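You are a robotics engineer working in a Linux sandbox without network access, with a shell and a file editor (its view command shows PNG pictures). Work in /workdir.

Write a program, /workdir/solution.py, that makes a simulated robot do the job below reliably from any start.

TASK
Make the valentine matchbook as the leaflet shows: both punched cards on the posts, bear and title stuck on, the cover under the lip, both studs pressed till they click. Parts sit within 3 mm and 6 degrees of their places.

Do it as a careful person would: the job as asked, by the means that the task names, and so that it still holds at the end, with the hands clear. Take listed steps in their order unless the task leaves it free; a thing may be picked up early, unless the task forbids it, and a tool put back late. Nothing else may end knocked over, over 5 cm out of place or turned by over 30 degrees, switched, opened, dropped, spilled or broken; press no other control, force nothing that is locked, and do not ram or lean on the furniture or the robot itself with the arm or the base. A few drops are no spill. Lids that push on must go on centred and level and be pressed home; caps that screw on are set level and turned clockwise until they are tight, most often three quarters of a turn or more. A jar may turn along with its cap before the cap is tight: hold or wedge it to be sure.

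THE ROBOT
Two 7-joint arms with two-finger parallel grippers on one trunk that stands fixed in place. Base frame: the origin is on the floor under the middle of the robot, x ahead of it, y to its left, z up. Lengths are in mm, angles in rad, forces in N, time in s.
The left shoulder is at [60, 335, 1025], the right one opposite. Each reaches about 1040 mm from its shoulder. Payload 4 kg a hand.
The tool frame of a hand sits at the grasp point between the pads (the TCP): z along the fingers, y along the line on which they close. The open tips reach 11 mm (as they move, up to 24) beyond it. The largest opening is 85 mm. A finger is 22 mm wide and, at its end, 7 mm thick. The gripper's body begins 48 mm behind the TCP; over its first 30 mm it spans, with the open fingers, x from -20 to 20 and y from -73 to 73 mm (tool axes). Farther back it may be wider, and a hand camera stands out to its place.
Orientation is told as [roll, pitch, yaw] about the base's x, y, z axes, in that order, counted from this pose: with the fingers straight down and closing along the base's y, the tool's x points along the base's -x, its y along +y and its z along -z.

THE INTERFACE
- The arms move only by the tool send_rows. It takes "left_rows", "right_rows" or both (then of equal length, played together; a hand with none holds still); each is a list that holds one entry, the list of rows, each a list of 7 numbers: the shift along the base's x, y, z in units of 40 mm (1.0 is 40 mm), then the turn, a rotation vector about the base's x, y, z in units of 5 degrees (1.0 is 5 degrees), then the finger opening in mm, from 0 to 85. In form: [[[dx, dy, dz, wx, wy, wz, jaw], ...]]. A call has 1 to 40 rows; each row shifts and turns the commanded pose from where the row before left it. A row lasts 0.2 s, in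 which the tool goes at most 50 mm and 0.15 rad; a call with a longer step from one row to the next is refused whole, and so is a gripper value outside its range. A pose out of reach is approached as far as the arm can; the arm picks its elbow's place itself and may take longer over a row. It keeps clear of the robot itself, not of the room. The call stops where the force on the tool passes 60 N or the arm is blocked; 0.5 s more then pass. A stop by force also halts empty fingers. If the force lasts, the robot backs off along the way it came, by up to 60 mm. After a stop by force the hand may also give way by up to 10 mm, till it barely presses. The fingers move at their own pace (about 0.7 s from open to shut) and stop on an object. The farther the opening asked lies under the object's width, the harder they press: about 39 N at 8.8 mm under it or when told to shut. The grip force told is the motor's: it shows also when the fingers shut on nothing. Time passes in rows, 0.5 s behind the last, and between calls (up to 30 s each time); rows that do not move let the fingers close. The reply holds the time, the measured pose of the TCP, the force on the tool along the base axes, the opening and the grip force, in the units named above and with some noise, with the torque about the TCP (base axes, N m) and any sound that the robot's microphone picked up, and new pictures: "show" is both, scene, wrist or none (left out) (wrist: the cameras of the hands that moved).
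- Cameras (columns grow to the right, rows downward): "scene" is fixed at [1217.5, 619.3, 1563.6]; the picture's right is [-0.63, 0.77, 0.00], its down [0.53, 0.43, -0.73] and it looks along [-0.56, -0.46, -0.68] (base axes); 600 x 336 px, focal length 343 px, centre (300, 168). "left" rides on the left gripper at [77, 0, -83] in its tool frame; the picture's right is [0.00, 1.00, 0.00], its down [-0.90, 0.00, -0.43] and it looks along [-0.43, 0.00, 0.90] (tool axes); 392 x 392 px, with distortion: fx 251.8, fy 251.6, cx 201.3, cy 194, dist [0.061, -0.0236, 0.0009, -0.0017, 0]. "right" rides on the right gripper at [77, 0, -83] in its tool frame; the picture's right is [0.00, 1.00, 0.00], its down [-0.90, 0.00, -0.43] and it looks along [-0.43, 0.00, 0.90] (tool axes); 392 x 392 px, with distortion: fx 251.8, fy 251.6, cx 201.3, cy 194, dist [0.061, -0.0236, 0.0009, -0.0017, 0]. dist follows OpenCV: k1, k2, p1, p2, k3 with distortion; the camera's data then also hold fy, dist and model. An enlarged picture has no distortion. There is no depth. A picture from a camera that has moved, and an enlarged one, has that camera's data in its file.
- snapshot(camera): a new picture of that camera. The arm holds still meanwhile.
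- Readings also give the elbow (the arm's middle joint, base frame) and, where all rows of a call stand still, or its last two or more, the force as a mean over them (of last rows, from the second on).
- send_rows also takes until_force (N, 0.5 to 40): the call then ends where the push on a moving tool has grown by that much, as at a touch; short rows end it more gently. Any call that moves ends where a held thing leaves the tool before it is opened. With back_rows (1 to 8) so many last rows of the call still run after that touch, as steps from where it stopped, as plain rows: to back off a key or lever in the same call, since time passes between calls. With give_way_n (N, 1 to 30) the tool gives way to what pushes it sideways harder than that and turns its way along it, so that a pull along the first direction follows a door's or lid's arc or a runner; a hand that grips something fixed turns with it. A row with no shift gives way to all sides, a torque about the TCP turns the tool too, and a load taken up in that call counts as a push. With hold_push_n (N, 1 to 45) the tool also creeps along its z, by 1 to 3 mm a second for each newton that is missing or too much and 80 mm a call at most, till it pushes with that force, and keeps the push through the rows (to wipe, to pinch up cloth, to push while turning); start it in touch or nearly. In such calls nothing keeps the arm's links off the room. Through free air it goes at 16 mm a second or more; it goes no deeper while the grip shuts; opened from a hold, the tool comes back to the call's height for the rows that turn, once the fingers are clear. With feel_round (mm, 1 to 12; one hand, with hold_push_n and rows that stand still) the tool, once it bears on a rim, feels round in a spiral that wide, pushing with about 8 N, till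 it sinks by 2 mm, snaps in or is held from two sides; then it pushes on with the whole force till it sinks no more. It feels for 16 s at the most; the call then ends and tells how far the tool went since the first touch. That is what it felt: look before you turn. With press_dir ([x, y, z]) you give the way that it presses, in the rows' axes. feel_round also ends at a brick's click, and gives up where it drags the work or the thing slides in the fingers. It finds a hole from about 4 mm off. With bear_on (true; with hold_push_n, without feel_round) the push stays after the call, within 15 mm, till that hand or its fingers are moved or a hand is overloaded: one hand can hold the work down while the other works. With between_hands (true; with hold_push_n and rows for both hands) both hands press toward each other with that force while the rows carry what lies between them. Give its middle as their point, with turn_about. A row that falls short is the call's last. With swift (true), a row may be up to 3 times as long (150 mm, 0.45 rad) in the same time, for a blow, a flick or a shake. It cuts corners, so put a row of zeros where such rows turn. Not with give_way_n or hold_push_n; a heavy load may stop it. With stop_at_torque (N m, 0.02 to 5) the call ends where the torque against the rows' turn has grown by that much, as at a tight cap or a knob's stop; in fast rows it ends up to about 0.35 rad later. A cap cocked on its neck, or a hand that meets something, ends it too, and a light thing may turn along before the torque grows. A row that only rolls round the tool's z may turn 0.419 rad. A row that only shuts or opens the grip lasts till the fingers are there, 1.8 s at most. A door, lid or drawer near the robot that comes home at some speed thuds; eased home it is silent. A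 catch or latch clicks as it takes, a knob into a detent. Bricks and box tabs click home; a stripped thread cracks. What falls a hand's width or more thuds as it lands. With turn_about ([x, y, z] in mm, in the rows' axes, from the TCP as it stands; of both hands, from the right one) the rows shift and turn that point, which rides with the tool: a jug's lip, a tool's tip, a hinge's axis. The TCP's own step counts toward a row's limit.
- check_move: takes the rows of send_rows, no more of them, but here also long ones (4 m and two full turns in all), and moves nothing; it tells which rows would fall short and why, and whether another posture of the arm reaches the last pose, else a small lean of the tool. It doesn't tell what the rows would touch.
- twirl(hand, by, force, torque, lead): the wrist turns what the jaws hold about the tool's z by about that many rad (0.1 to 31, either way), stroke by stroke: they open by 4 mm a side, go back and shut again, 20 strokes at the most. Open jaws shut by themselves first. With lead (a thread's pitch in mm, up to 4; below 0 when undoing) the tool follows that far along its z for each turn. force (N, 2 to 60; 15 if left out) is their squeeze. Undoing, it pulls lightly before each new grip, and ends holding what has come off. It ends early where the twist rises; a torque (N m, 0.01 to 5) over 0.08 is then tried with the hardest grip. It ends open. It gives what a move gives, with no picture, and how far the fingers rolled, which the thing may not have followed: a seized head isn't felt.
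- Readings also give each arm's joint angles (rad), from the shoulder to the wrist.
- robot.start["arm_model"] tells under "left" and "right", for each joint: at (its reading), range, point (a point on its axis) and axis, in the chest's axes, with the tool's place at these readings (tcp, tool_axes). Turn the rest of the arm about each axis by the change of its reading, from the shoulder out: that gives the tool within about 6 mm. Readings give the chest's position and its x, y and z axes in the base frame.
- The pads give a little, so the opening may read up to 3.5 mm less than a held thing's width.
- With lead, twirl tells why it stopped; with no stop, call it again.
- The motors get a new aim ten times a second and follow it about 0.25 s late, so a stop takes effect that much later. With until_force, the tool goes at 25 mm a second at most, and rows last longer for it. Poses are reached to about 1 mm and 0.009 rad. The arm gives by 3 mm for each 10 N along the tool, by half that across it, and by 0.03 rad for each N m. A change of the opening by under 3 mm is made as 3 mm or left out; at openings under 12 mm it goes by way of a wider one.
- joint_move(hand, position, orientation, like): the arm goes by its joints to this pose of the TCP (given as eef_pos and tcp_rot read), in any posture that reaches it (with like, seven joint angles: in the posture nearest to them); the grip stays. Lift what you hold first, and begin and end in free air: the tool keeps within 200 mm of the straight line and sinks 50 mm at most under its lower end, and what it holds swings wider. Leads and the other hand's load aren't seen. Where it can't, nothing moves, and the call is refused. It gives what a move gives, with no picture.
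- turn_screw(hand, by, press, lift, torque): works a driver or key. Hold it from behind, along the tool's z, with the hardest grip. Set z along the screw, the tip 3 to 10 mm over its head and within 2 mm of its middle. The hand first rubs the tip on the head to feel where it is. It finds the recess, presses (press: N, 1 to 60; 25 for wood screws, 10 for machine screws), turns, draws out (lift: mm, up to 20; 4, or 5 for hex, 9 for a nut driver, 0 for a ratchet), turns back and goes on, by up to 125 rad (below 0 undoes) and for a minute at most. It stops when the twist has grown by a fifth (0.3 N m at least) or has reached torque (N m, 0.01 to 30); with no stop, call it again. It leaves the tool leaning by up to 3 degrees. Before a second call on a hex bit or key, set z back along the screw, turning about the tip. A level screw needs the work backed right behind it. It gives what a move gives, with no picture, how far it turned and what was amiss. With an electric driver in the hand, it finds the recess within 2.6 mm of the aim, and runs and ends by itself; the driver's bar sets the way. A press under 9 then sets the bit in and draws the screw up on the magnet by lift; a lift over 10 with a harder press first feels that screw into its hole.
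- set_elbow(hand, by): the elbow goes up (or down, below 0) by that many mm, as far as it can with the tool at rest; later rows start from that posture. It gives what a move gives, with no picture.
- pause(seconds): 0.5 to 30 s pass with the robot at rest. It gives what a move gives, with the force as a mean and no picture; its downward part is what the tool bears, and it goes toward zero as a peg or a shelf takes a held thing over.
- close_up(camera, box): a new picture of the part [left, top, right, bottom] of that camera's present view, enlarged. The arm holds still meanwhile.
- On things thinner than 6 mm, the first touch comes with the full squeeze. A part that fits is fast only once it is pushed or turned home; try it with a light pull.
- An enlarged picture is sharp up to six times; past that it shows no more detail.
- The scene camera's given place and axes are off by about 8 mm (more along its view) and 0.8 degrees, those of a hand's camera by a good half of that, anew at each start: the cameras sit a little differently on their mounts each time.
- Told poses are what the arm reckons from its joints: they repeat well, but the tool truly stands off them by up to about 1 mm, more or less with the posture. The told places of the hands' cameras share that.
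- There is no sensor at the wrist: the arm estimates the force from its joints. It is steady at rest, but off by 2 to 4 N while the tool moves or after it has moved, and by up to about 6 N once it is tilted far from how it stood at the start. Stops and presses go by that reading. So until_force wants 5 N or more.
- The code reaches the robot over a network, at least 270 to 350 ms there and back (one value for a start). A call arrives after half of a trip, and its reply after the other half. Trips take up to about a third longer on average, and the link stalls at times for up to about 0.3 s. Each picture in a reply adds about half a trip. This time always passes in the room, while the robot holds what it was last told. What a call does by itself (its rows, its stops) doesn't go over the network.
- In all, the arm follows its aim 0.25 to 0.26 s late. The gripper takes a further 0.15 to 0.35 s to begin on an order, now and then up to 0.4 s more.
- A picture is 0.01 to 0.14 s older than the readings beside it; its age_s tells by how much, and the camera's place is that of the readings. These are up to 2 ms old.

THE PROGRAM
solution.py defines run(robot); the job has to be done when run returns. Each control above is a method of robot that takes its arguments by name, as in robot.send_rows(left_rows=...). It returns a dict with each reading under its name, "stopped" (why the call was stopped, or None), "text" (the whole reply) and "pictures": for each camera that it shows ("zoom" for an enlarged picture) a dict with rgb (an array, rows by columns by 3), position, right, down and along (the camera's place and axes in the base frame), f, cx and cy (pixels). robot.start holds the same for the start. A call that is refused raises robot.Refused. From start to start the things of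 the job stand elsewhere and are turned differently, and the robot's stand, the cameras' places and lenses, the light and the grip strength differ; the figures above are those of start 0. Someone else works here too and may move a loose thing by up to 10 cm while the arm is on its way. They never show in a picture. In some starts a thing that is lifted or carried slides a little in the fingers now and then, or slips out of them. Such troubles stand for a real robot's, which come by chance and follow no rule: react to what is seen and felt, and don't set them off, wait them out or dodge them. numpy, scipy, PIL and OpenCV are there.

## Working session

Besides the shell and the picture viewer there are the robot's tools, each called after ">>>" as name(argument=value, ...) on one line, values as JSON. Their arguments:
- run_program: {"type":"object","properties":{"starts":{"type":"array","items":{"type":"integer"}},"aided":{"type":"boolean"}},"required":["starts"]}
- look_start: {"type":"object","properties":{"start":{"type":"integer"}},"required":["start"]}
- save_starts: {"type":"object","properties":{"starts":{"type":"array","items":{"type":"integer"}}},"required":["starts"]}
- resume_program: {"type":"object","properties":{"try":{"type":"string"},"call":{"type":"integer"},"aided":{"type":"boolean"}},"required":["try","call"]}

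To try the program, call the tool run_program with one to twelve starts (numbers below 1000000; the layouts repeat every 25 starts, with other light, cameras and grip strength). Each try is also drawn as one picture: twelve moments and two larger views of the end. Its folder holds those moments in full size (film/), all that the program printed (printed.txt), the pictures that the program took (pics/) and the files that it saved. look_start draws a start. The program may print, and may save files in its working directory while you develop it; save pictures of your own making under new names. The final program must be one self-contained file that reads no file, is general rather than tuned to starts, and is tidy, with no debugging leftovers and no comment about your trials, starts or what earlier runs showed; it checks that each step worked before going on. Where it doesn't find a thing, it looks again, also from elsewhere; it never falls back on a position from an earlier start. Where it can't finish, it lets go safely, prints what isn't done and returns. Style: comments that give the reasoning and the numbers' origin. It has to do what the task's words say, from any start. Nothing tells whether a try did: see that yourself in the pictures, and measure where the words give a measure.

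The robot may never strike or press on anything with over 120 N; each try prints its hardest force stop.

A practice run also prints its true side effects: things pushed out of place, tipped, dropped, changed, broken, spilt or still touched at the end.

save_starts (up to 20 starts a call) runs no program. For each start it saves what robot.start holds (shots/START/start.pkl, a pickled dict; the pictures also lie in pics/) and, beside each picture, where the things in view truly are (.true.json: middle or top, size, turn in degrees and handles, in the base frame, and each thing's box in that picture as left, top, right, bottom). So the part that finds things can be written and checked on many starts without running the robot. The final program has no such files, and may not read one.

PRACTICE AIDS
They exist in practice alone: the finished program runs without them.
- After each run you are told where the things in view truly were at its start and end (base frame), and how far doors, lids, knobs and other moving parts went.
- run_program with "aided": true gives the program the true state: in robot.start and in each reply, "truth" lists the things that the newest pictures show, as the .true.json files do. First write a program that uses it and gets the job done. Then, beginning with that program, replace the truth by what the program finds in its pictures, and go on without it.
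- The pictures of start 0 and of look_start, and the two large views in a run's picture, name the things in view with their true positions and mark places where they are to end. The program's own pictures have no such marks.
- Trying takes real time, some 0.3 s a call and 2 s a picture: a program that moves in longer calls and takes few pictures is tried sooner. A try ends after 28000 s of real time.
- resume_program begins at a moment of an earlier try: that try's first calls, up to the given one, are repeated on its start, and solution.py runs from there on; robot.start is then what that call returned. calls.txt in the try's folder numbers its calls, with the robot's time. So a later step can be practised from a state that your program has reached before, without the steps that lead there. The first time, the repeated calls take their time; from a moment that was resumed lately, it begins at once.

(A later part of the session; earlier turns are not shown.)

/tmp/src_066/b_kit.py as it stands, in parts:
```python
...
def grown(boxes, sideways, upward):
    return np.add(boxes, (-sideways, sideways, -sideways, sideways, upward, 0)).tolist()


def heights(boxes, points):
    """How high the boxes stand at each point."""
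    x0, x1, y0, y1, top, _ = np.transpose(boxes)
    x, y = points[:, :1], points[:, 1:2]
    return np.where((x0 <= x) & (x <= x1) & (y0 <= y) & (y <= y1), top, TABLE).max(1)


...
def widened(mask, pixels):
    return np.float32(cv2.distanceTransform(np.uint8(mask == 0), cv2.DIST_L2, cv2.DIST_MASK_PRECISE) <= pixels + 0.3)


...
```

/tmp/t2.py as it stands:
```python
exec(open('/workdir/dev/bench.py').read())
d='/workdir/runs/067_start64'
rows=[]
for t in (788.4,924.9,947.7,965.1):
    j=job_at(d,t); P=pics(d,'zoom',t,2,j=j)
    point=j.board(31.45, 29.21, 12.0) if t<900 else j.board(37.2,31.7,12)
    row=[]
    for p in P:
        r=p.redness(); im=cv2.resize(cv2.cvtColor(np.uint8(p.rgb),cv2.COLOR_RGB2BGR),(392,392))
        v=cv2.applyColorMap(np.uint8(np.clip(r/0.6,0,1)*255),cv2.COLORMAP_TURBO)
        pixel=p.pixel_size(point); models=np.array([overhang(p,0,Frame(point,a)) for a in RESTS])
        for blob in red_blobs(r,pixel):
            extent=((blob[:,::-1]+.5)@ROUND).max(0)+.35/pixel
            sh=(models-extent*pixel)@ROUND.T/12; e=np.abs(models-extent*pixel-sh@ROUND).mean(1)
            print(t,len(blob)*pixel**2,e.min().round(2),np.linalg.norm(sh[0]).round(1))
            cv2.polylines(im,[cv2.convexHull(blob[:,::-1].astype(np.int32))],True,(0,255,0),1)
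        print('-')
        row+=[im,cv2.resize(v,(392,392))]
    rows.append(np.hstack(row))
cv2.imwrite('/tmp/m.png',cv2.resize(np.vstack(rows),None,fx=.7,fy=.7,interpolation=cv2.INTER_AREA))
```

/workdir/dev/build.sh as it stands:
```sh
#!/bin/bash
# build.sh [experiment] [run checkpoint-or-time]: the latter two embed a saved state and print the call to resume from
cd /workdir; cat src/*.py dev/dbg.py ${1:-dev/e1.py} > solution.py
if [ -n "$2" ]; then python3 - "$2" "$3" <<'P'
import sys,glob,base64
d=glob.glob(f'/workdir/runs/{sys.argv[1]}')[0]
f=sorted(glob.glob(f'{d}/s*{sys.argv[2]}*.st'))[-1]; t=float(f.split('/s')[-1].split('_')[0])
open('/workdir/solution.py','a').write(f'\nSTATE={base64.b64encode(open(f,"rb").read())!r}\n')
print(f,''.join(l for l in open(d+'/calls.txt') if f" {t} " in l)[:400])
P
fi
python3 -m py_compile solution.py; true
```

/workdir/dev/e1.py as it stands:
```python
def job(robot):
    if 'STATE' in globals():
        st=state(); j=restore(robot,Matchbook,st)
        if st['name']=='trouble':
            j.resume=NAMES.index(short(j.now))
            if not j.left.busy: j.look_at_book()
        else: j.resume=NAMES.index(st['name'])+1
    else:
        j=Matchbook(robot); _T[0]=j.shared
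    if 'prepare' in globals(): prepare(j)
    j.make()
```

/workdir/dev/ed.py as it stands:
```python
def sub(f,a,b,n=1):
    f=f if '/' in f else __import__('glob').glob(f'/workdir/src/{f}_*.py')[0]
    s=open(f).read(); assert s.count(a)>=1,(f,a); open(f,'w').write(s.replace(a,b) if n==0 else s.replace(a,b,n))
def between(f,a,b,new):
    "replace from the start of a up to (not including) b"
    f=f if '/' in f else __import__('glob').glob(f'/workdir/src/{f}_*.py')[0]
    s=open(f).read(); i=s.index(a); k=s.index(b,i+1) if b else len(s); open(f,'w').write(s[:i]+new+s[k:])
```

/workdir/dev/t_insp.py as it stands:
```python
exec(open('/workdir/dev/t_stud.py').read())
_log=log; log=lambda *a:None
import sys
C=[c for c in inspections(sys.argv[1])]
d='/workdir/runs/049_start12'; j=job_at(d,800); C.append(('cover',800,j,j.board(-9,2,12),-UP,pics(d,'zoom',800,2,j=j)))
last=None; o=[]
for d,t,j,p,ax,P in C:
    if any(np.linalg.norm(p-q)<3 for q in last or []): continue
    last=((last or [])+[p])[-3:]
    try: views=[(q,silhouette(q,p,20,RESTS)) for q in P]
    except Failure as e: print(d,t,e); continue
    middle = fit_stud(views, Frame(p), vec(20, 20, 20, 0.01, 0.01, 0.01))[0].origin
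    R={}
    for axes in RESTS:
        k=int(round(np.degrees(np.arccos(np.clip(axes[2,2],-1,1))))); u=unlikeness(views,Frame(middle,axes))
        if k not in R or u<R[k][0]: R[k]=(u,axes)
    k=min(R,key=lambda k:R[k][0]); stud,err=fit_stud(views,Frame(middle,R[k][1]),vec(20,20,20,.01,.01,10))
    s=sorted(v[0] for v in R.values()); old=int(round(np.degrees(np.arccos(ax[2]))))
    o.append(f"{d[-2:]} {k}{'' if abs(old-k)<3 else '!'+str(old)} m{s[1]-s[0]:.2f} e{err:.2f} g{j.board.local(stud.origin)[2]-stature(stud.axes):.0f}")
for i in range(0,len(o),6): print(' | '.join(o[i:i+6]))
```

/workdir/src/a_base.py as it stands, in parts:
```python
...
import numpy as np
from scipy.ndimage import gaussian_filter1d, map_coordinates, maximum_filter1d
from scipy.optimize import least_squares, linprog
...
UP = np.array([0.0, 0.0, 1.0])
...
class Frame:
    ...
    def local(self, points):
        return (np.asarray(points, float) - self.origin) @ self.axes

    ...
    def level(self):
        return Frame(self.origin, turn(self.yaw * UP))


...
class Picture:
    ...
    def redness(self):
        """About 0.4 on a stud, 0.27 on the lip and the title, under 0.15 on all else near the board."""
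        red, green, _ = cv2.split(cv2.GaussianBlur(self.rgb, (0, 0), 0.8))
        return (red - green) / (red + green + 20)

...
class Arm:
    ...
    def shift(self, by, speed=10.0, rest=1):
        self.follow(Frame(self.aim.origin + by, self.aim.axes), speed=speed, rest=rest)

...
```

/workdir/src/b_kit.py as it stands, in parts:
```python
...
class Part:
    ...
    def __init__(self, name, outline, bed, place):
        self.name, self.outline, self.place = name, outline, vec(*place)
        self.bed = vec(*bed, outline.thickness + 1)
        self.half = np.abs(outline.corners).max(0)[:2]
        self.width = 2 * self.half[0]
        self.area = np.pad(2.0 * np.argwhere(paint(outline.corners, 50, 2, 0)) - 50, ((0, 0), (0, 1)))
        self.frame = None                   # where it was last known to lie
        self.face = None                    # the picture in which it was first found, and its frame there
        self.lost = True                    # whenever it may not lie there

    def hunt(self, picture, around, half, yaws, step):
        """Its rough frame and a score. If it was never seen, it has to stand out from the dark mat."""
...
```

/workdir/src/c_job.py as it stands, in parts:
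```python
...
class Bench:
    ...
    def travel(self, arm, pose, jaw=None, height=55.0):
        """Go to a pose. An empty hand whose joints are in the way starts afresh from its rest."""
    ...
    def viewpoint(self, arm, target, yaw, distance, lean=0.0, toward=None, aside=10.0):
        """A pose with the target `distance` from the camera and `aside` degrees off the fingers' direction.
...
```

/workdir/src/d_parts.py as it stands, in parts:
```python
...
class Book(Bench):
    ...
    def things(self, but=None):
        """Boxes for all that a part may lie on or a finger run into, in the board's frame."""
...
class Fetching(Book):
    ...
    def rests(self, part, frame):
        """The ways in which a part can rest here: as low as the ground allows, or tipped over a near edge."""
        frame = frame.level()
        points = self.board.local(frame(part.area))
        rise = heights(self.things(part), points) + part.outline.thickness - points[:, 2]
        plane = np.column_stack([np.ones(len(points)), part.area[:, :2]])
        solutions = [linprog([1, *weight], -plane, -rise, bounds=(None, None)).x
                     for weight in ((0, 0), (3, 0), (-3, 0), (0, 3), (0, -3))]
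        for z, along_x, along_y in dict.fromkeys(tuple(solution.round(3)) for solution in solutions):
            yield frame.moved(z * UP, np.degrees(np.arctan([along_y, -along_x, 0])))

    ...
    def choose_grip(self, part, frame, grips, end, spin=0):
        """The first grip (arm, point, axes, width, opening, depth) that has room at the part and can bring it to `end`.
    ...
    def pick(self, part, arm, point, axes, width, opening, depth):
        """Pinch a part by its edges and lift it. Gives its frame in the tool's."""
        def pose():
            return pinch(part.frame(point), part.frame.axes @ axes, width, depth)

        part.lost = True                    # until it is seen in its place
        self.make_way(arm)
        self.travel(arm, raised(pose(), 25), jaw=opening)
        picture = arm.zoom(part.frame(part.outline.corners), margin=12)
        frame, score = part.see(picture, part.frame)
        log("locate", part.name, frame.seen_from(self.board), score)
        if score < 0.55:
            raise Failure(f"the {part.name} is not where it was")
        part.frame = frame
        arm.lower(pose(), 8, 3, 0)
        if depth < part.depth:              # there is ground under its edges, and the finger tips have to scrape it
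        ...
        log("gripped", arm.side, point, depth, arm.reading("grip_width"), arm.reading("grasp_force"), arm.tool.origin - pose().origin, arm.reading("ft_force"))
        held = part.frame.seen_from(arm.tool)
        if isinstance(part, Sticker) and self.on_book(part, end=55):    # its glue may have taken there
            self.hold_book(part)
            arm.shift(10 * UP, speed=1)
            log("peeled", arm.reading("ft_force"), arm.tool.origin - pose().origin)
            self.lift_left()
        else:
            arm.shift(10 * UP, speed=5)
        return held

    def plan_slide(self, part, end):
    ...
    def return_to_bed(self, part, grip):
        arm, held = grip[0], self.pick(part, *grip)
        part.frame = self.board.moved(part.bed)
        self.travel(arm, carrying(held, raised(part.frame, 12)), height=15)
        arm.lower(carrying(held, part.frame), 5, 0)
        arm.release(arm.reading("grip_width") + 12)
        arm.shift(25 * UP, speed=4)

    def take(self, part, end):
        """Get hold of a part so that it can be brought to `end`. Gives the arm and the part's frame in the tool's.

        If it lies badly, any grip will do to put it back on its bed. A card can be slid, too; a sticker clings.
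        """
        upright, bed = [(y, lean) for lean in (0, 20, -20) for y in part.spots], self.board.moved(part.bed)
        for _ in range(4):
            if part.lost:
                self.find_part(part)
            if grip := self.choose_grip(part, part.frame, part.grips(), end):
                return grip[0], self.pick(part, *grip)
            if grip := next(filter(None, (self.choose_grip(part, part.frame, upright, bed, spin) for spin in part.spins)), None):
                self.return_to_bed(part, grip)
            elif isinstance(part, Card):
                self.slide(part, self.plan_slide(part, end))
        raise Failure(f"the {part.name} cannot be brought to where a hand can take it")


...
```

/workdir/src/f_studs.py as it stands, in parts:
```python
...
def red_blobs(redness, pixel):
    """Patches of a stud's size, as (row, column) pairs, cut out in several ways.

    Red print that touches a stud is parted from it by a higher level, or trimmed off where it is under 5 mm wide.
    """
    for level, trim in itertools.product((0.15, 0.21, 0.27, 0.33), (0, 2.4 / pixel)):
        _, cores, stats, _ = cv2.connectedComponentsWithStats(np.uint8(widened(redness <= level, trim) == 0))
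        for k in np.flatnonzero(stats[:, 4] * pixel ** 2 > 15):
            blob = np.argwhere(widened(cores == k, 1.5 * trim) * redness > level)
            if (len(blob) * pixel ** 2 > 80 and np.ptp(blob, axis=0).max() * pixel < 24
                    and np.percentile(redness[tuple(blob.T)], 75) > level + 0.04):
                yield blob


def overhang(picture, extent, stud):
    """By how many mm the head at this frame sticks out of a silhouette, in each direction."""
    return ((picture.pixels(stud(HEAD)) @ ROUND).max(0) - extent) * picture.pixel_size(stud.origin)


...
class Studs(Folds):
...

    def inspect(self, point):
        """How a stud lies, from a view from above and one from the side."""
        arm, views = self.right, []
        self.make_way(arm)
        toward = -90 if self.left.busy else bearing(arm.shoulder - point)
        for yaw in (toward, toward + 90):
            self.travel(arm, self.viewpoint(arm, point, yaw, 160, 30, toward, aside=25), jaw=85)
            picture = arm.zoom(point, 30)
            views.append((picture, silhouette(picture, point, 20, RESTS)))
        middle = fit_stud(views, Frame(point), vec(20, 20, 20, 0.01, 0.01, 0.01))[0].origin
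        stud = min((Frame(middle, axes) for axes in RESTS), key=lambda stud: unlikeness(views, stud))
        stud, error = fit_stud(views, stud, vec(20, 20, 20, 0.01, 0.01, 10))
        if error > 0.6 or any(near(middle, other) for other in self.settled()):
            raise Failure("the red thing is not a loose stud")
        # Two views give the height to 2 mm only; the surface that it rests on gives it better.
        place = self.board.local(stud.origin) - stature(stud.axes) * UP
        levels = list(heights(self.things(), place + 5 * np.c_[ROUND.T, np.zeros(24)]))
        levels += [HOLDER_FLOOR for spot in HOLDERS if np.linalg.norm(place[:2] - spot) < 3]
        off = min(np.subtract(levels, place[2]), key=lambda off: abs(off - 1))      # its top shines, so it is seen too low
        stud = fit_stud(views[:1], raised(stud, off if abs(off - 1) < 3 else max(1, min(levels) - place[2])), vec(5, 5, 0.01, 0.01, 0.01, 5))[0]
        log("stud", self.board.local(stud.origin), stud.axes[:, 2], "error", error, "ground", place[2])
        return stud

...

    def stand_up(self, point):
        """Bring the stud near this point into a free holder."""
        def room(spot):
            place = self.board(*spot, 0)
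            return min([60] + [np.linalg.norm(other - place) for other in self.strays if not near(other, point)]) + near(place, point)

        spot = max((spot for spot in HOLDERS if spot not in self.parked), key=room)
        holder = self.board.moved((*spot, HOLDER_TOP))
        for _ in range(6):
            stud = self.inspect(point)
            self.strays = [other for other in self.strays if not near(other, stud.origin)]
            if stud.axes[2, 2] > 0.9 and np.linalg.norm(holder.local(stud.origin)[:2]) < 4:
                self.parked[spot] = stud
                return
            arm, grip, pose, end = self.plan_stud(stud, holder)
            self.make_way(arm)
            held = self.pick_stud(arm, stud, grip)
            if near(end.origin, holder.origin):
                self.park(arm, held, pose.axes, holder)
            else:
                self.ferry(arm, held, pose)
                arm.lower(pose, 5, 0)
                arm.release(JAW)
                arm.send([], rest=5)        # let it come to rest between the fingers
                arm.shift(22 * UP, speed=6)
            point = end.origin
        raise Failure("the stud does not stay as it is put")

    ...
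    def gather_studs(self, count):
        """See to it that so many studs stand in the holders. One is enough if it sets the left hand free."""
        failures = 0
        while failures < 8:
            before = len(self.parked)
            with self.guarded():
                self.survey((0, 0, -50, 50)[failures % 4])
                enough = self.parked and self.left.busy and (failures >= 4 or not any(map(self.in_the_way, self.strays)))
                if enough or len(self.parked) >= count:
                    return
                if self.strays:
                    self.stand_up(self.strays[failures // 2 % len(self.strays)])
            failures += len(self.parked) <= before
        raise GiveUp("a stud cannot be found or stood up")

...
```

View /tmp/m.png

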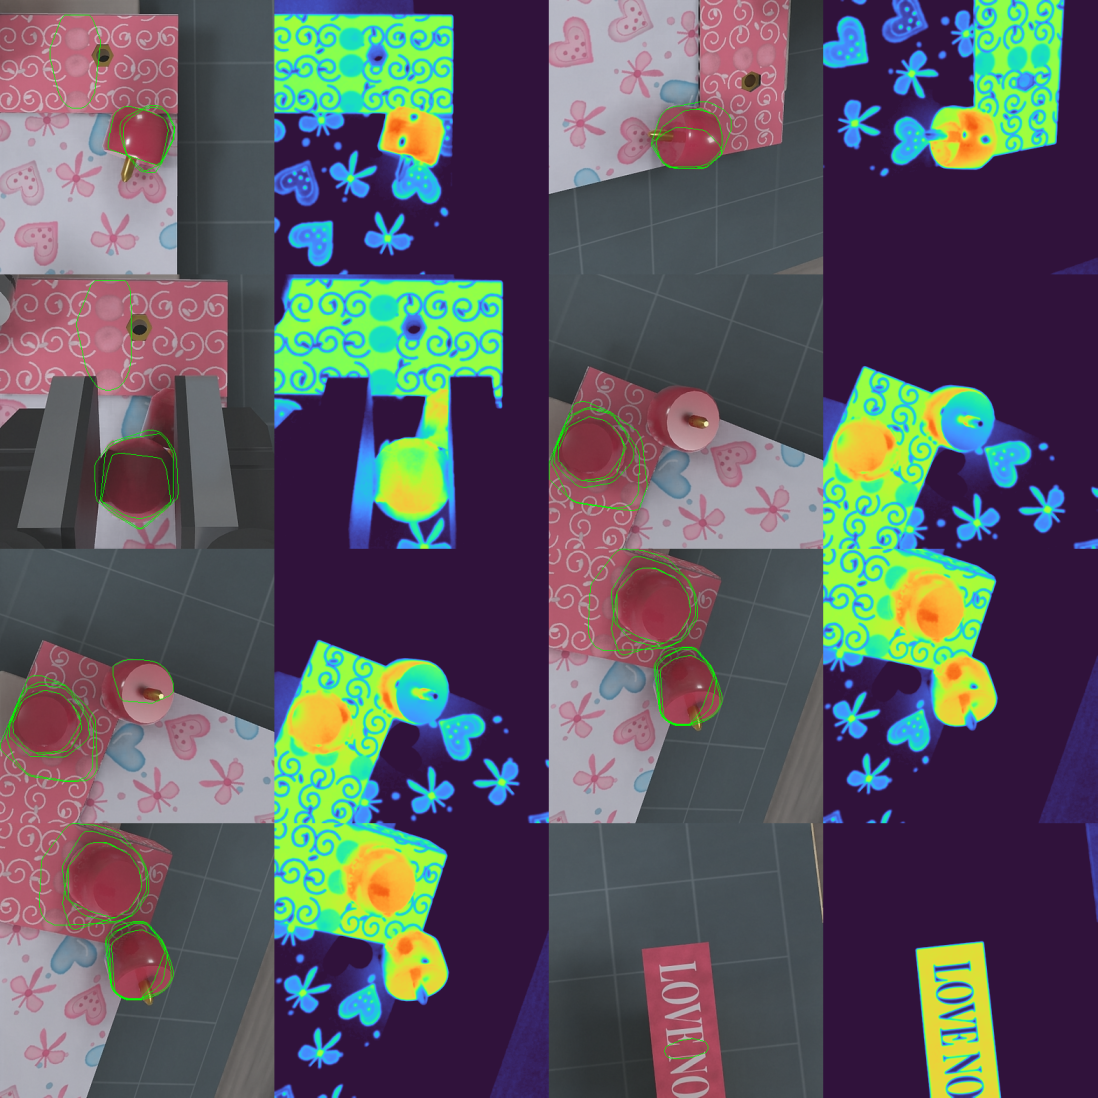

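```bash
cd /workdir; python3 - <<'P'
import sys; sys.path.insert(0,'dev')
from ed import *
sub('a','from scipy.ndimage import gaussian_filter1d,','from scipy.ndimage import binary_fill_holes, gaussian_filter1d,')
between('f','    for level, trim in itertools.product','def overhang','''    for level, trim in itertools.product((0.15, 0.21, 0.27, 0.33, 0.37), (0, 2.4 / pixel)):
        red = binary_fill_holes(redness > level)        # highlights and lettering are no gaps
        _, cores, stats, _ = cv2.connectedComponentsWithStats(np.uint8(widened(~red, trim) == 0))
        for k in np.flatnonzero(stats[:, 4] * pixel ** 2 > 15):
            blob = np.argwhere(widened(cores == k, 1.5 * trim) * red)
            if (len(blob) * pixel ** 2 > 80 and np.ptp(blob, axis=0).max() * pixel < 24
                    and np.percentile(redness[tuple(blob.T)], 75) > level + 0.04):
                yield blob


''')
sub('f','''    def inspect(self, point):
        """How a stud lies, from a view from above and one from the side."""''','''    def inspect(self, point, swings):
        """How a stud lies, from two views: from above with the hand swung by 0, from a side with it swung by 90."""''')
sub('f','''        for yaw in (toward, toward + 90):
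            self.travel(arm, self.viewpoint(arm, point, yaw, 160''','''        for swing in swings:
            self.travel(arm, self.viewpoint(arm, point, toward + swing, 160''')
sub('f','def stand_up(self, point):','def stand_up(self, point, swings):')
sub('f','self.inspect(point)','self.inspect(point, swings)')
sub('f','''                if self.strays:
                    self.stand_up(self.strays[failures // 2 % len(self.strays)])''','''                if self.strays:             # glare may spoil the view from above, so every other try does without
                    self.stand_up(self.strays[failures // 2 % len(self.strays)], (-90 * (failures % 2), 90))''')
between('d','        frame = frame.level()\n        points = self.board.local(frame(part.area))','        for z, along_x','''        frame = frame.level()
        points, plane = self.board.local(frame(part.area)), np.column_stack([np.ones(len(part.area)), part.area[:, :2]])
        rises = [heights(grown(self.things(part), doubt, 0), points) + part.outline.thickness - points[:, 2] for doubt in (0, -3)]
        solutions = [linprog([1, *weight], -plane, -rise, bounds=(None, None)).x
                     for rise in rises for weight in ((0, 0), (3, 0), (-3, 0), (0, 3), (0, -3))]
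''')
sub('d','''as low as the ground allows, or tipped over a near edge."""''','''as low as the ground allows, tipped over an edge or just beside it."""''')
sub('b','''        self.lost = True                    # whenever it may not lie there
''','''        self.lost = True                    # whenever it may not lie there
        self.misses = 0                     # how often in a row it could not be lifted
''')
sub('d','''        part.lost = True                    # until it is seen in its place
''','''        part.lost = True                    # until it is seen in its place
        part.misses += 1
''')
sub('d','''            arm.shift(10 * UP, speed=5)
        return held''','''            arm.shift(10 * UP, speed=5)
        part.misses = 0
        return held''')
between('d','            if grip := self.choose_grip(part, part.frame, part.grips(), end):','            elif isinstance(part, Card):\n                self.slide','''            direct = self.choose_grip(part, part.frame, part.grips(), end)
            grips = list(filter(None, [direct, *(self.choose_grip(part, part.frame, upright, bed, spin) for spin in part.spins)]))
            if grips:
                grip = grips[part.misses % len(grips)]      # after a miss, another kind of grip
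                if grip is direct:
                    return grip[0], self.pick(part, *grip)
                self.return_to_bed(part, grip)
''')
sub('g','tries=6','tries=8')
P
python3 /tmp/t2.py | head -24; cat dev/t_stud.py; python3 dev/t_insp.py '06[67]_start*' 2>&1 | tail -20
```

```text
788.4 113.12356312066792 0.54 30.0
788.4 153.44506350900966 0.29 1.0
788.4 136.64637725373976 0.34 1.1
788.4 120.61549798797667 0.46 0.4
788.4 120.61549798797667 0.46 0.4
788.4 120.61549798797667 0.46 0.4
788.4 107.39991101707182 0.54 0.4
788.4 107.39991101707182 0.54 0.4
788.4 105.32915883325046 0.56 0.3
-
788.4 189.52109107098786 0.83 2.0
788.4 173.7798285832569 0.66 1.9
788.4 132.4213421648297 0.32 1.2
788.4 132.46770818099384 0.32 1.2
788.4 130.98399566374084 0.39 1.3
788.4 100.45197401964408 0.67 1.4
788.4 102.39934669853864 0.53 1.2
-
924.9 217.55061548562517 1.77 16.9
924.9 166.2060654343321 0.45 18.4
924.9 145.05044107173427 0.38 18.3
-
924.9 262.0536188765221 2.41 22.2
924.9 141.99058111198806 0.2 21.9
exec(open('/workdir/dev/bench.py').read())
def inspections(pattern):
    for d in sorted(glob.glob('/workdir/runs/'+pattern)):
        sts=sorted(glob.glob(d+'/s*setup.st'))
        if not sts: continue
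        j=job_from(sts[0]); L=open(d+'/log.txt').read().split('\n')
        Z=[float(c.split()[1]) for c in open(d+'/calls.txt') if 'close_up' in c]
        F=sorted(glob.glob(d+'/pics/*_zoom.png'),key=lambda f:int(f.split('/')[-1].split('_')[0]))
        for i,l in enumerate(L):
            m=re.match(r'([\d.]+) stud (\[.*?\]) (\[.*?\])',l)
            if m:
                k=sum(z<=float(m.group(1)) for z in Z); a=j.right
                yield d[-10:],float(m.group(1)),j,j.board(np.array(eval(m.group(2)))),np.array(eval(m.group(3))),[load(f,a.mount,a.bias,a.skew) for f in F[k-1:k+1]]
62 0 m0.06 e0.16 g-12 | 62 43 m0.06 e0.17 g-3 | 62 0 m0.05 e0.25 g-8 | 62 0 m0.05 e0.17 g-11 | 62 0 m0.05 e0.25 g-8 | 62 0 m0.06 e0.29 g-2
63 0 m0.06 e0.14 g-11 | 63 0 m0.05 e0.15 g-11 | 63 0 m0.06 e0.15 g-8 | 63 0 m0.05 e0.12 g-11 | 63 0 m0.06 e0.17 g-7 | 63 0 m0.02 e0.32 g-14
63 180 m0.06 e0.16 g-11 | 63 90 m0.24 e0.21 g-12 | 63 0 m0.05 e0.17 g-7 | 63 180 m0.06 e0.14 g-10 | 64 0 m0.05 e0.13 g-11 | 64 0 m0.06 e0.21 g-19
64 0 m0.05 e0.14 g-7 | 64 90 m0.18 e0.14 g-11 | 64 90 m0.20 e0.18 g-11 | 64 0 m0.05 e0.15 g-7 | 66 0 m0.05 e0.15 g-19 | 66 0 m0.06 e0.17 g-11
66 0 m0.06 e0.15 g-7 | 66 90 m0.14 e0.17 g-11 | 66 90 m0.26 e0.19 g-11 | 66 0 m0.06 e0.17 g-7 | 66 0 m0.05 e0.33 g-25 | 66 180 m0.05 e0.12 g-19
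66 90 m0.24 e0.28 g-11 | 66 0 m0.06 e0.16 g-7 | 66 90 m0.21 e0.18 g-11 | 67 0 m0.06 e0.19 g-18 | 67 180 m0.05 e0.19 g-18 | 67 90 m0.25 e0.20 g-11
68 0 m0.06 e0.17 g-11 | 68 0 m0.06 e0.15 g-11 | 68 0 m0.06 e0.18 g-7 | 68 0 m0.06 e0.19 g-11 | 68 0 m0.06 e0.18 g-7 | 68 90 m0.14 e0.31 g-11
68 137 m0.19 e0.15 g-12 | 68 90 m0.24 e0.24 g-11 | 68 0 m0.06 e0.15 g-8 | 69 0 m0.06 e0.16 g-12 | 69 0 m0.05 e0.19 g-11 | 69 0 m0.05 e0.14 g-7
69 90 m0.22 e0.16 g-12 | 69 0 m0.05 e0.17 g-8 | 69 90 m0.21 e0.24 g-11 | 69 43!0 m0.04 e0.50 g11 | 69 0 m0.06 e0.15 g-7 | 70 0 m0.05 e0.14 g-19
70 180 m0.06 e0.13 g-11 | 70 90 m0.23 e0.16 g-11 | 70 0 m0.06 e0.14 g-8 | 70 137 m0.05 e0.20 g-20 | 70 0 m0.06 e0.15 g-7 | 70 90 m0.17 e0.17 g-11
70 180 m0.05 e0.14 g-11 | 70 90 m0.26 e0.17 g-11 | 70 0 m0.06 e0.13 g-7 | 62 0 m0.06 e0.17 g-11 | 62 0 m0.05 e0.16 g-11 | 62 90 m0.23 e0.18 g-19
62 90 m0.26 e0.18 g-11 | 62 0 m0.05 e0.19 g-7 | 62 0 m0.06 e0.29 g-2 | 62 180 m0.05 e0.16 g-11 | 62 180 m0.06 e0.15 g-11 | 62 90 m0.23 e0.19 g-11
62 0 m0.06 e0.14 g-8 | 63 0 m0.06 e0.12 g-11 | 63 180 m0.05 e0.08 g-19 | 63 90 m0.25 e0.20 g-11 | 63 0 m0.06 e0.16 g-7 | 63 90 m0.24 e0.13 g-11
63 90 m0.25 e0.18 g-11 | 63 0 m0.05 e0.16 g-7 | 63 180 m0.05 e0.21 g-1 | 63 90 m0.21 e0.19 g-12 | 63 180 m0.05 e0.16 g-11 | 63 0 m0.06 e0.15 g-7
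64 0 m0.05 e0.12 g-11 | 64 180 m0.05 e0.14 g-11 | 64 90 m0.21 e0.16 g-11 | 64 0 m0.05 e0.21 g-7 | 64 0 m0.05 e0.21 g-19 | 64 0 m0.06 e0.16 g-7
66 0 m0.05 e0.27 g-21 | 66 0 m0.05 e0.22 g-24 | 66 90 m0.22 e0.35 g-20 | 66 0 m0.06 e0.19 g-7 | 66 0 m0.06 e0.29 g-11 | 66 0 m0.06 e0.14 g-7
66 90 m0.26 e0.15 g-11 | 66 90 m0.26 e0.13 g-12 | 67 0 m0.06 e0.19 g-18 | 67 0 m0.06 e0.21 g-24 | 67 90 m0.25 e0.19 g-11 | 67 90 m0.27 e0.22 g-11
67 0 m0.06 e0.27 g-7 | 67 180 m0.05 e0.19 g-18 | 67 0 m0.06 e0.17 g-7 | 67 180 m0.06 e0.31 g6 | 67 43 m0.07 e0.30 g-11 | 67 90 m0.27 e0.22 g-11
67 90 m0.27 e0.23 g-11 | 67 0 m0.06 e0.21 g-7 | 70 0 m0.05 e0.14 g-19 | 70 180 m0.06 e0.12 g-11 | 70 90 m0.23 e0.16 g-12 | 70 0 m0.06 e0.14 g-8
70 137 m0.05 e0.22 g-20 | 70 0 m0.06 e0.13 g-7 | 70 180 m0.06 e0.13 g-11 | 70 90 m0.19 e0.16 g-12 | 70 0 m0.06 e0.12 g-8 | er 180 m0.05 e0.32 g8
```

```bash
cd /workdir; ls runs/067_start67/*.st | tail -7; ls runs/067_start70/*.st | tail -7; dev/build.sh dev/e1.py 067_start64 0774
```

```text
runs/067_start67/s1246.6_stud2.st
runs/067_start67/s1271.2_trouble.st
runs/067_start67/s1340.5_trouble.st
runs/067_start67/s1390.0_trouble.st
runs/067_start67/s1437.8_trouble.st
runs/067_start67/s1485.4_trouble.st
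runs/067_start67/s1533.5_trouble.st
runs/067_start70/s1170.9_stud2.st
runs/067_start70/s1194.9_trouble.st
runs/067_start70/s1239.1_trouble.st
runs/067_start70/s1265.1_trouble.st
runs/067_start70/s1291.2_trouble.st
runs/067_start70/s1317.1_trouble.st
runs/067_start70/s1342.9_trouble.st
/workdir/runs/067_start64/s0774.0_trouble.st 381 774.0 s send_rows
```

>>> resume_program(try="runs/067_start64", call=381, aided=true)

```text
start 64: the program ran to its end; ended at 1123 s after 178 calls; force stops 0; side effects: none; picture: runs/068_start64/film.png
truly, at the start (base frame, mm): blue punched card middle [725.0, 55.0, 771.0], turned 178.0 degrees; pink punched card middle [725.0, -375.0, 771.0], turned -178.0 degrees; padded bear sticker middle [630.0, 39.0, 771.0], turned -180.0 degrees; padded title sticker middle [630.0, -395.0, 771.0], turned -180.0 degrees; red press stud middle [797.0, -336.0, 758.0], turned -55.0 degrees; red press stud middle [620.0, -85.0, 766.0], turned 143.0 degrees; matchbook wrap front cover middle [690.0, -233.0, 768.0], turned to -0.0 degrees (shut 90.0, open 0.0); matchbook wrap spine middle [690.0, -185.0, 768.0], turned to -0.0 degrees (shut 90.0, open 0.0); grey project board middle [685.0, -160.0, 760.0], turned -90.0 degrees; matchbook wrap middle [690.0, -130.0, 768.0], turned -180.0 degrees; matchbook wrap foot fold middle [690.0, -74.0, 768.0], turned to 0.0 degrees (shut 90.0, open 0.0); matchbook wrap lip middle [690.0, -59.0, 768.0], turned to 0.0 degrees (shut 90.0, open 0.0); matchbook leaflet middle [686.0, 386.0, 883.0], turned -88.0 degrees
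truly, at the end (base frame, mm): padded title sticker middle [694.0, -159.0, 777.0], turned 179.0 degrees; matchbook leaflet middle [686.0, 386.0, 883.0], turned -88.0 degrees
truly, parts that move: matchbook wrap front cover turns from 90 (shut) to 0 (open) degrees: -0 at the start, -0.1 to 99.8 on the way, 98.6 at the end; matchbook wrap spine turns from 90 (shut) to 0 (open) degrees: -0 at the start, -2 to 118.3 on the way, 80.8 at the end; matchbook wrap foot fold turns from 90 (shut) to 0 (open) degrees: 0 at the start, 0 to 114.4 on the way, 100.9 at the end; matchbook wrap lip turns from 90 (shut) to 0 (open) degrees: 0 at the start, 0 to 95.5 on the way, 77.1 at the end; heart matchbook cover turns from 0 (shut) to 165 (open) degrees: -0 at the start, -0 to -0 on the way, -0 at the end
```

```bash
cd /workdir; grep -v -E "rest |see stud" runs/068_start64/log.txt | cut -c1-180 | head -24; dev/build.sh dev/e1.py 067_start67 1271
```

```text
780.7 strays [31.49, 29.08, 12.0]
788.3 stud [30.96, 30.13, 15.95] [-0.61, 0.31, 0.73] error 0.53 ground 2.97
788.3 plan right [0.0, -0.0, -207.39] [0.0, -0.0, -195.11] [-68.0, -70.0, -2.35]
828.9 stud [-67.81, -67.72, -4.0] [0.06, 1.0, -0.0] error 0.14 ground -11.08
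828.9 plan right [0.0, -0.0, -273.42] [-0.0, 0.0, -120.11] [-68.0, -70.0, -4.0]
869.8 stud [-68.3, -69.63, -4.0] [-0.49, -0.87, 0.0] error 0.14 ground -11.63
869.8 plan right [52.47, -29.1, -119.01] [-28.96, 7.82, -105.11] [-75.0, -205.0, 5.5]
892.5    TRUE red press stud:[609, -359, 780] y-133.0 t0 | red press stud:[616, -290, 770] y174.0 t0
892.5 holder <[-74.28, -204.97, -2.02] y0.02 t0.0> 0.88
905.2 in holder 4.76 [-0.3, 0.5, 7.8]
910.9    TRUE red press stud:[615, -334, 770] y-133.0 t0 | red press stud:[616, -290, 770] y174.0 t0
919.6    REPLY right NEAR LIMIT q [-47.0, 74.0, -73.0, 70.0, 39.0, 71.0, 168.0] tool [623.6, -368.0, 828.0]
919.6 stud [-74.91, -203.75, 4.3] [-0.0, -0.0, 1.0] error 0.17 ground -7.48
928.1 strays
951.0 held stud [0.2, 0.05, -0.0] 0.44
951.0    TRUE red press stud:[616, -290, 770] y174.0 t0 | red press stud:[713, -110, 789] y-133.0 t0
951.0 socket [18.4, 47.4, 6.6] 0.13
951.0 lip check 0.26
956.2 over socket [0.43, -0.45, 2.39]
965.4 entered [0.81, 0.11, -1.98] [-1.3, 1.7, 7.6]
971.0    REPLY right heard: snap q [-12.0, 75.0, -54.0, 52.0, 18.0, 59.0, 76.0] tool [714.4, -88.2, 804.5]
971.0 pressed [1.06, 0.34, -3.05] [-2.7, 1.1, 14.1]
977.1    HINGE stud 1 spine 86.8 cover 94.1 foot 91.2 lip 93.2 | [694.0, -125.0, 768.0] y179.0 t0
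983.3 CHECKPOINT stud1
/workdir/runs/067_start67/s1271.2_trouble.st 605 1271.2 s send_rows
```

>>> resume_program(try="runs/067_start67", call=605, aided=true)

```text
start 67: the program ran to its end; ended at 1399 s after 74 calls; force stops 0; side effects: none; picture: runs/069_start67/film.png
truly, at the start (base frame, mm): blue punched card middle [675.0, 155.0, 771.0], turned 178.0 degrees; pink punched card middle [675.0, -275.0, 771.0], turned -178.0 degrees; padded bear sticker middle [580.0, 139.0, 771.0], turned -180.0 degrees; padded title sticker middle [580.0, -295.0, 771.0], turned -180.0 degrees; red press stud middle [521.0, -173.0, 758.0], turned -172.0 degrees; red press stud middle [585.0, -190.0, 765.0], turned 88.0 degrees; matchbook wrap lip middle [640.0, 41.0, 768.0], turned to 0.0 degrees (shut 90.0, open 0.0); matchbook wrap foot fold middle [640.0, 26.0, 768.0], turned to 0.0 degrees (shut 90.0, open 0.0); matchbook wrap front cover middle [640.0, -133.0, 768.0], turned to -0.0 degrees (shut 90.0, open 0.0); matchbook wrap spine middle [640.0, -85.0, 768.0], turned to -0.0 degrees (shut 90.0, open 0.0); matchbook wrap middle [640.0, -30.0, 768.0], turned -180.0 degrees; grey project board middle [635.0, -60.0, 760.0], turned -90.0 degrees; matchbook leaflet middle [610.0, 485.0, 883.0], turned -90.0 degrees; pink library card middle [835.0, 335.0, 750.0], turned -86.0 degrees
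truly, at the end (base frame, mm): blue punched card middle [643.0, -26.0, 770.0], turned 180.0 degrees; padded bear sticker middle [643.0, -37.0, 773.0], turned 179.0 degrees; padded title sticker middle [643.0, -63.0, 777.0], turned 179.0 degrees; matchbook leaflet middle [610.0, 485.0, 883.0], turned -90.0 degrees
truly, parts that move: matchbook wrap lip turns from 90 (shut) to 0 (open) degrees: 0 at the start, -0.8 to 94.6 on the way, 76.9 at the end; matchbook wrap foot fold turns from 90 (shut) to 0 (open) degrees: 0 at the start, 0 to 117.2 on the way, 101.1 at the end; matchbook wrap front cover turns from 90 (shut) to 0 (open) degrees: -0 at the start, -0.1 to 98.2 on the way, 95.7 at the end; matchbook wrap spine turns from 90 (shut) to 0 (open) degrees: -0 at the start, -2.1 to 118.6 on the way, 83.7 at the end
```

```bash
cd /workdir; grep -v -E "rest |see stud|book|wrap" runs/069_start67/log.txt | cut -c1-180 | head -24; dev/build.sh dev/e1.py 067_start70 1194
```

```text
1282.8 found title <[-72.39, -262.98, 0.77] y-5.03 t45.0> [-44.37, -7.53, -3.08] 0.47 0.20
1282.8    TRUE title sticker:[635, -120, 769] y180.0 t0
1301.5 spotted title [36.0, 186.0] 0.63 [2.0, 42.0] 0.59 [-6.0, -90.0] 0.89 [40.0, -236.0] 0.60
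1304.5 found title <[-5.0, -89.5, 1.0] y-0.00 t0.0> [0.0, 0.0, 0.0] 0.89 0.96
1304.5    TRUE title sticker:[635, -120, 769] y180.0 t0
1304.5 misplaced title <[-4.98, -56.78, -8.0] y0.61 t0.0>
1310.3 locate title <[-5.0, -89.0, 1.0] y-0.00 t0.0> 0.89
1324.9 scraped [0.11, 0.01, -2.85] [0.08, 0.0, -4.2] [2.3, 0.4, 6.0] [45.0, 0.0, -90.0]
1328.6 gripped right [0.0, 0.0, 0.0] 1.20 55.90 17.20 [0.31, -0.39, -0.55] [1.4, 0.8, 3.3]
1343.7 lowered [-0.21, 0.1, 1.01] [1.2, -1.9, 3.2]
1357.8 pinned [0.91, 2.92, 0.21] [-2.5, 0.5, 5.7] [1.6, -2.5, -4.1]
1373.5 pressed [1.23, 2.66, -0.51] [-0.5, -1.1, 7.6]
1379.0 stripper [0.5, -1.2, 0.7] [0.35, -0.8, -0.62]
1388.9 misplaced title <[0.5, -0.0, 0.0] y0.00 t0.0>
1388.9 CHECKPOINT title
1388.9    TRUE red press stud:[625, 15, 780] y12.0 t0 | red press stud:[661, 14, 780] y-123.0 t0 | title sticker:[643, -63, 777] y179.0 t1
1388.9    HINGE end spine 83.7 cover 95.7 foot 101.1 lip 76.9 | [643.0, -29.0, 768.0] y179.0 t0
1388.9 DONE
/workdir/runs/067_start70/s1194.9_trouble.st 581 1194.9 s send_rows
```

>>> resume_program(try="runs/067_start70", call=581, aided=true)

```text
start 70: the program ran to its end; ended at 1425 s after 127 calls; force stops 0; side effects: none; picture: runs/070_start70/film.png
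truly, at the start (base frame, mm): blue punched card middle [725.0, 155.0, 771.0], turned 178.0 degrees; pink punched card middle [725.0, -275.0, 771.0], turned -178.0 degrees; padded bear sticker middle [630.0, 138.0, 771.0], turned 180.0 degrees; padded title sticker middle [630.0, -295.0, 771.0], turned 180.0 degrees; red press stud middle [577.0, -54.0, 758.0], turned -126.0 degrees; matchbook wrap front cover middle [690.0, -133.0, 768.0], turned to -0.0 degrees (shut 90.0, open 0.0); matchbook wrap spine middle [690.0, -86.0, 768.0], turned to -0.0 degrees (shut 90.0, open 0.0); grey project board middle [685.0, -60.0, 760.0], turned -90.0 degrees; matchbook leaflet middle [688.0, 465.0, 883.0], turned -85.0 degrees; matchbook wrap middle [690.0, -30.0, 768.0], turned 180.0 degrees; matchbook wrap foot fold middle [690.0, 26.0, 768.0], turned to 0.0 degrees (shut 90.0, open 0.0); matchbook wrap lip middle [690.0, 41.0, 768.0], turned to 0.0 degrees (shut 90.0, open 0.0)
truly, at the end (base frame, mm): blue punched card middle [695.0, -28.0, 770.0], turned 179.0 degrees; padded bear sticker middle [695.0, -36.0, 773.0], turned 178.0 degrees; padded title sticker middle [695.0, -64.0, 777.0], turned 179.0 degrees; matchbook leaflet middle [688.0, 465.0, 883.0], turned -85.0 degrees
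truly, parts that move: matchbook wrap front cover turns from 90 (shut) to 0 (open) degrees: -0 at the start, -0.6 to 96.6 on the way, 90.4 at the end; matchbook wrap spine turns from 90 (shut) to 0 (open) degrees: -0 at the start, -1.9 to 118.5 on the way, 89.1 at the end; matchbook wrap foot fold turns from 90 (shut) to 0 (open) degrees: 0 at the start, -0.3 to 114.8 on the way, 100.7 at the end; matchbook wrap lip turns from 90 (shut) to 0 (open) degrees: 0 at the start, 0 to 94.3 on the way, 77.3 at the end; heart matchbook cover turns from 0 (shut) to 165 (open) degrees: -0 at the start, -0 to -0 on the way, -0 at the end
```

```bash
cd /workdir; grep -E "TROUBLE|DONE|misplaced" runs/070_start70/log.txt | cut -c1-150; dev/build.sh dev/e1.py
```

```text
1229.0 misplaced title <[-7.67, -180.89, -18.0] y0.15 t0.0>
1295.3 TROUBLE something slipped out of the right hand
1330.9 misplaced title <[-6.38, -100.57, -18.0] y-6.15 t0.0>
1414.3 misplaced title <[0.0, -1.0, 0.0] y0.00 t0.0>
1414.3 DONE
```

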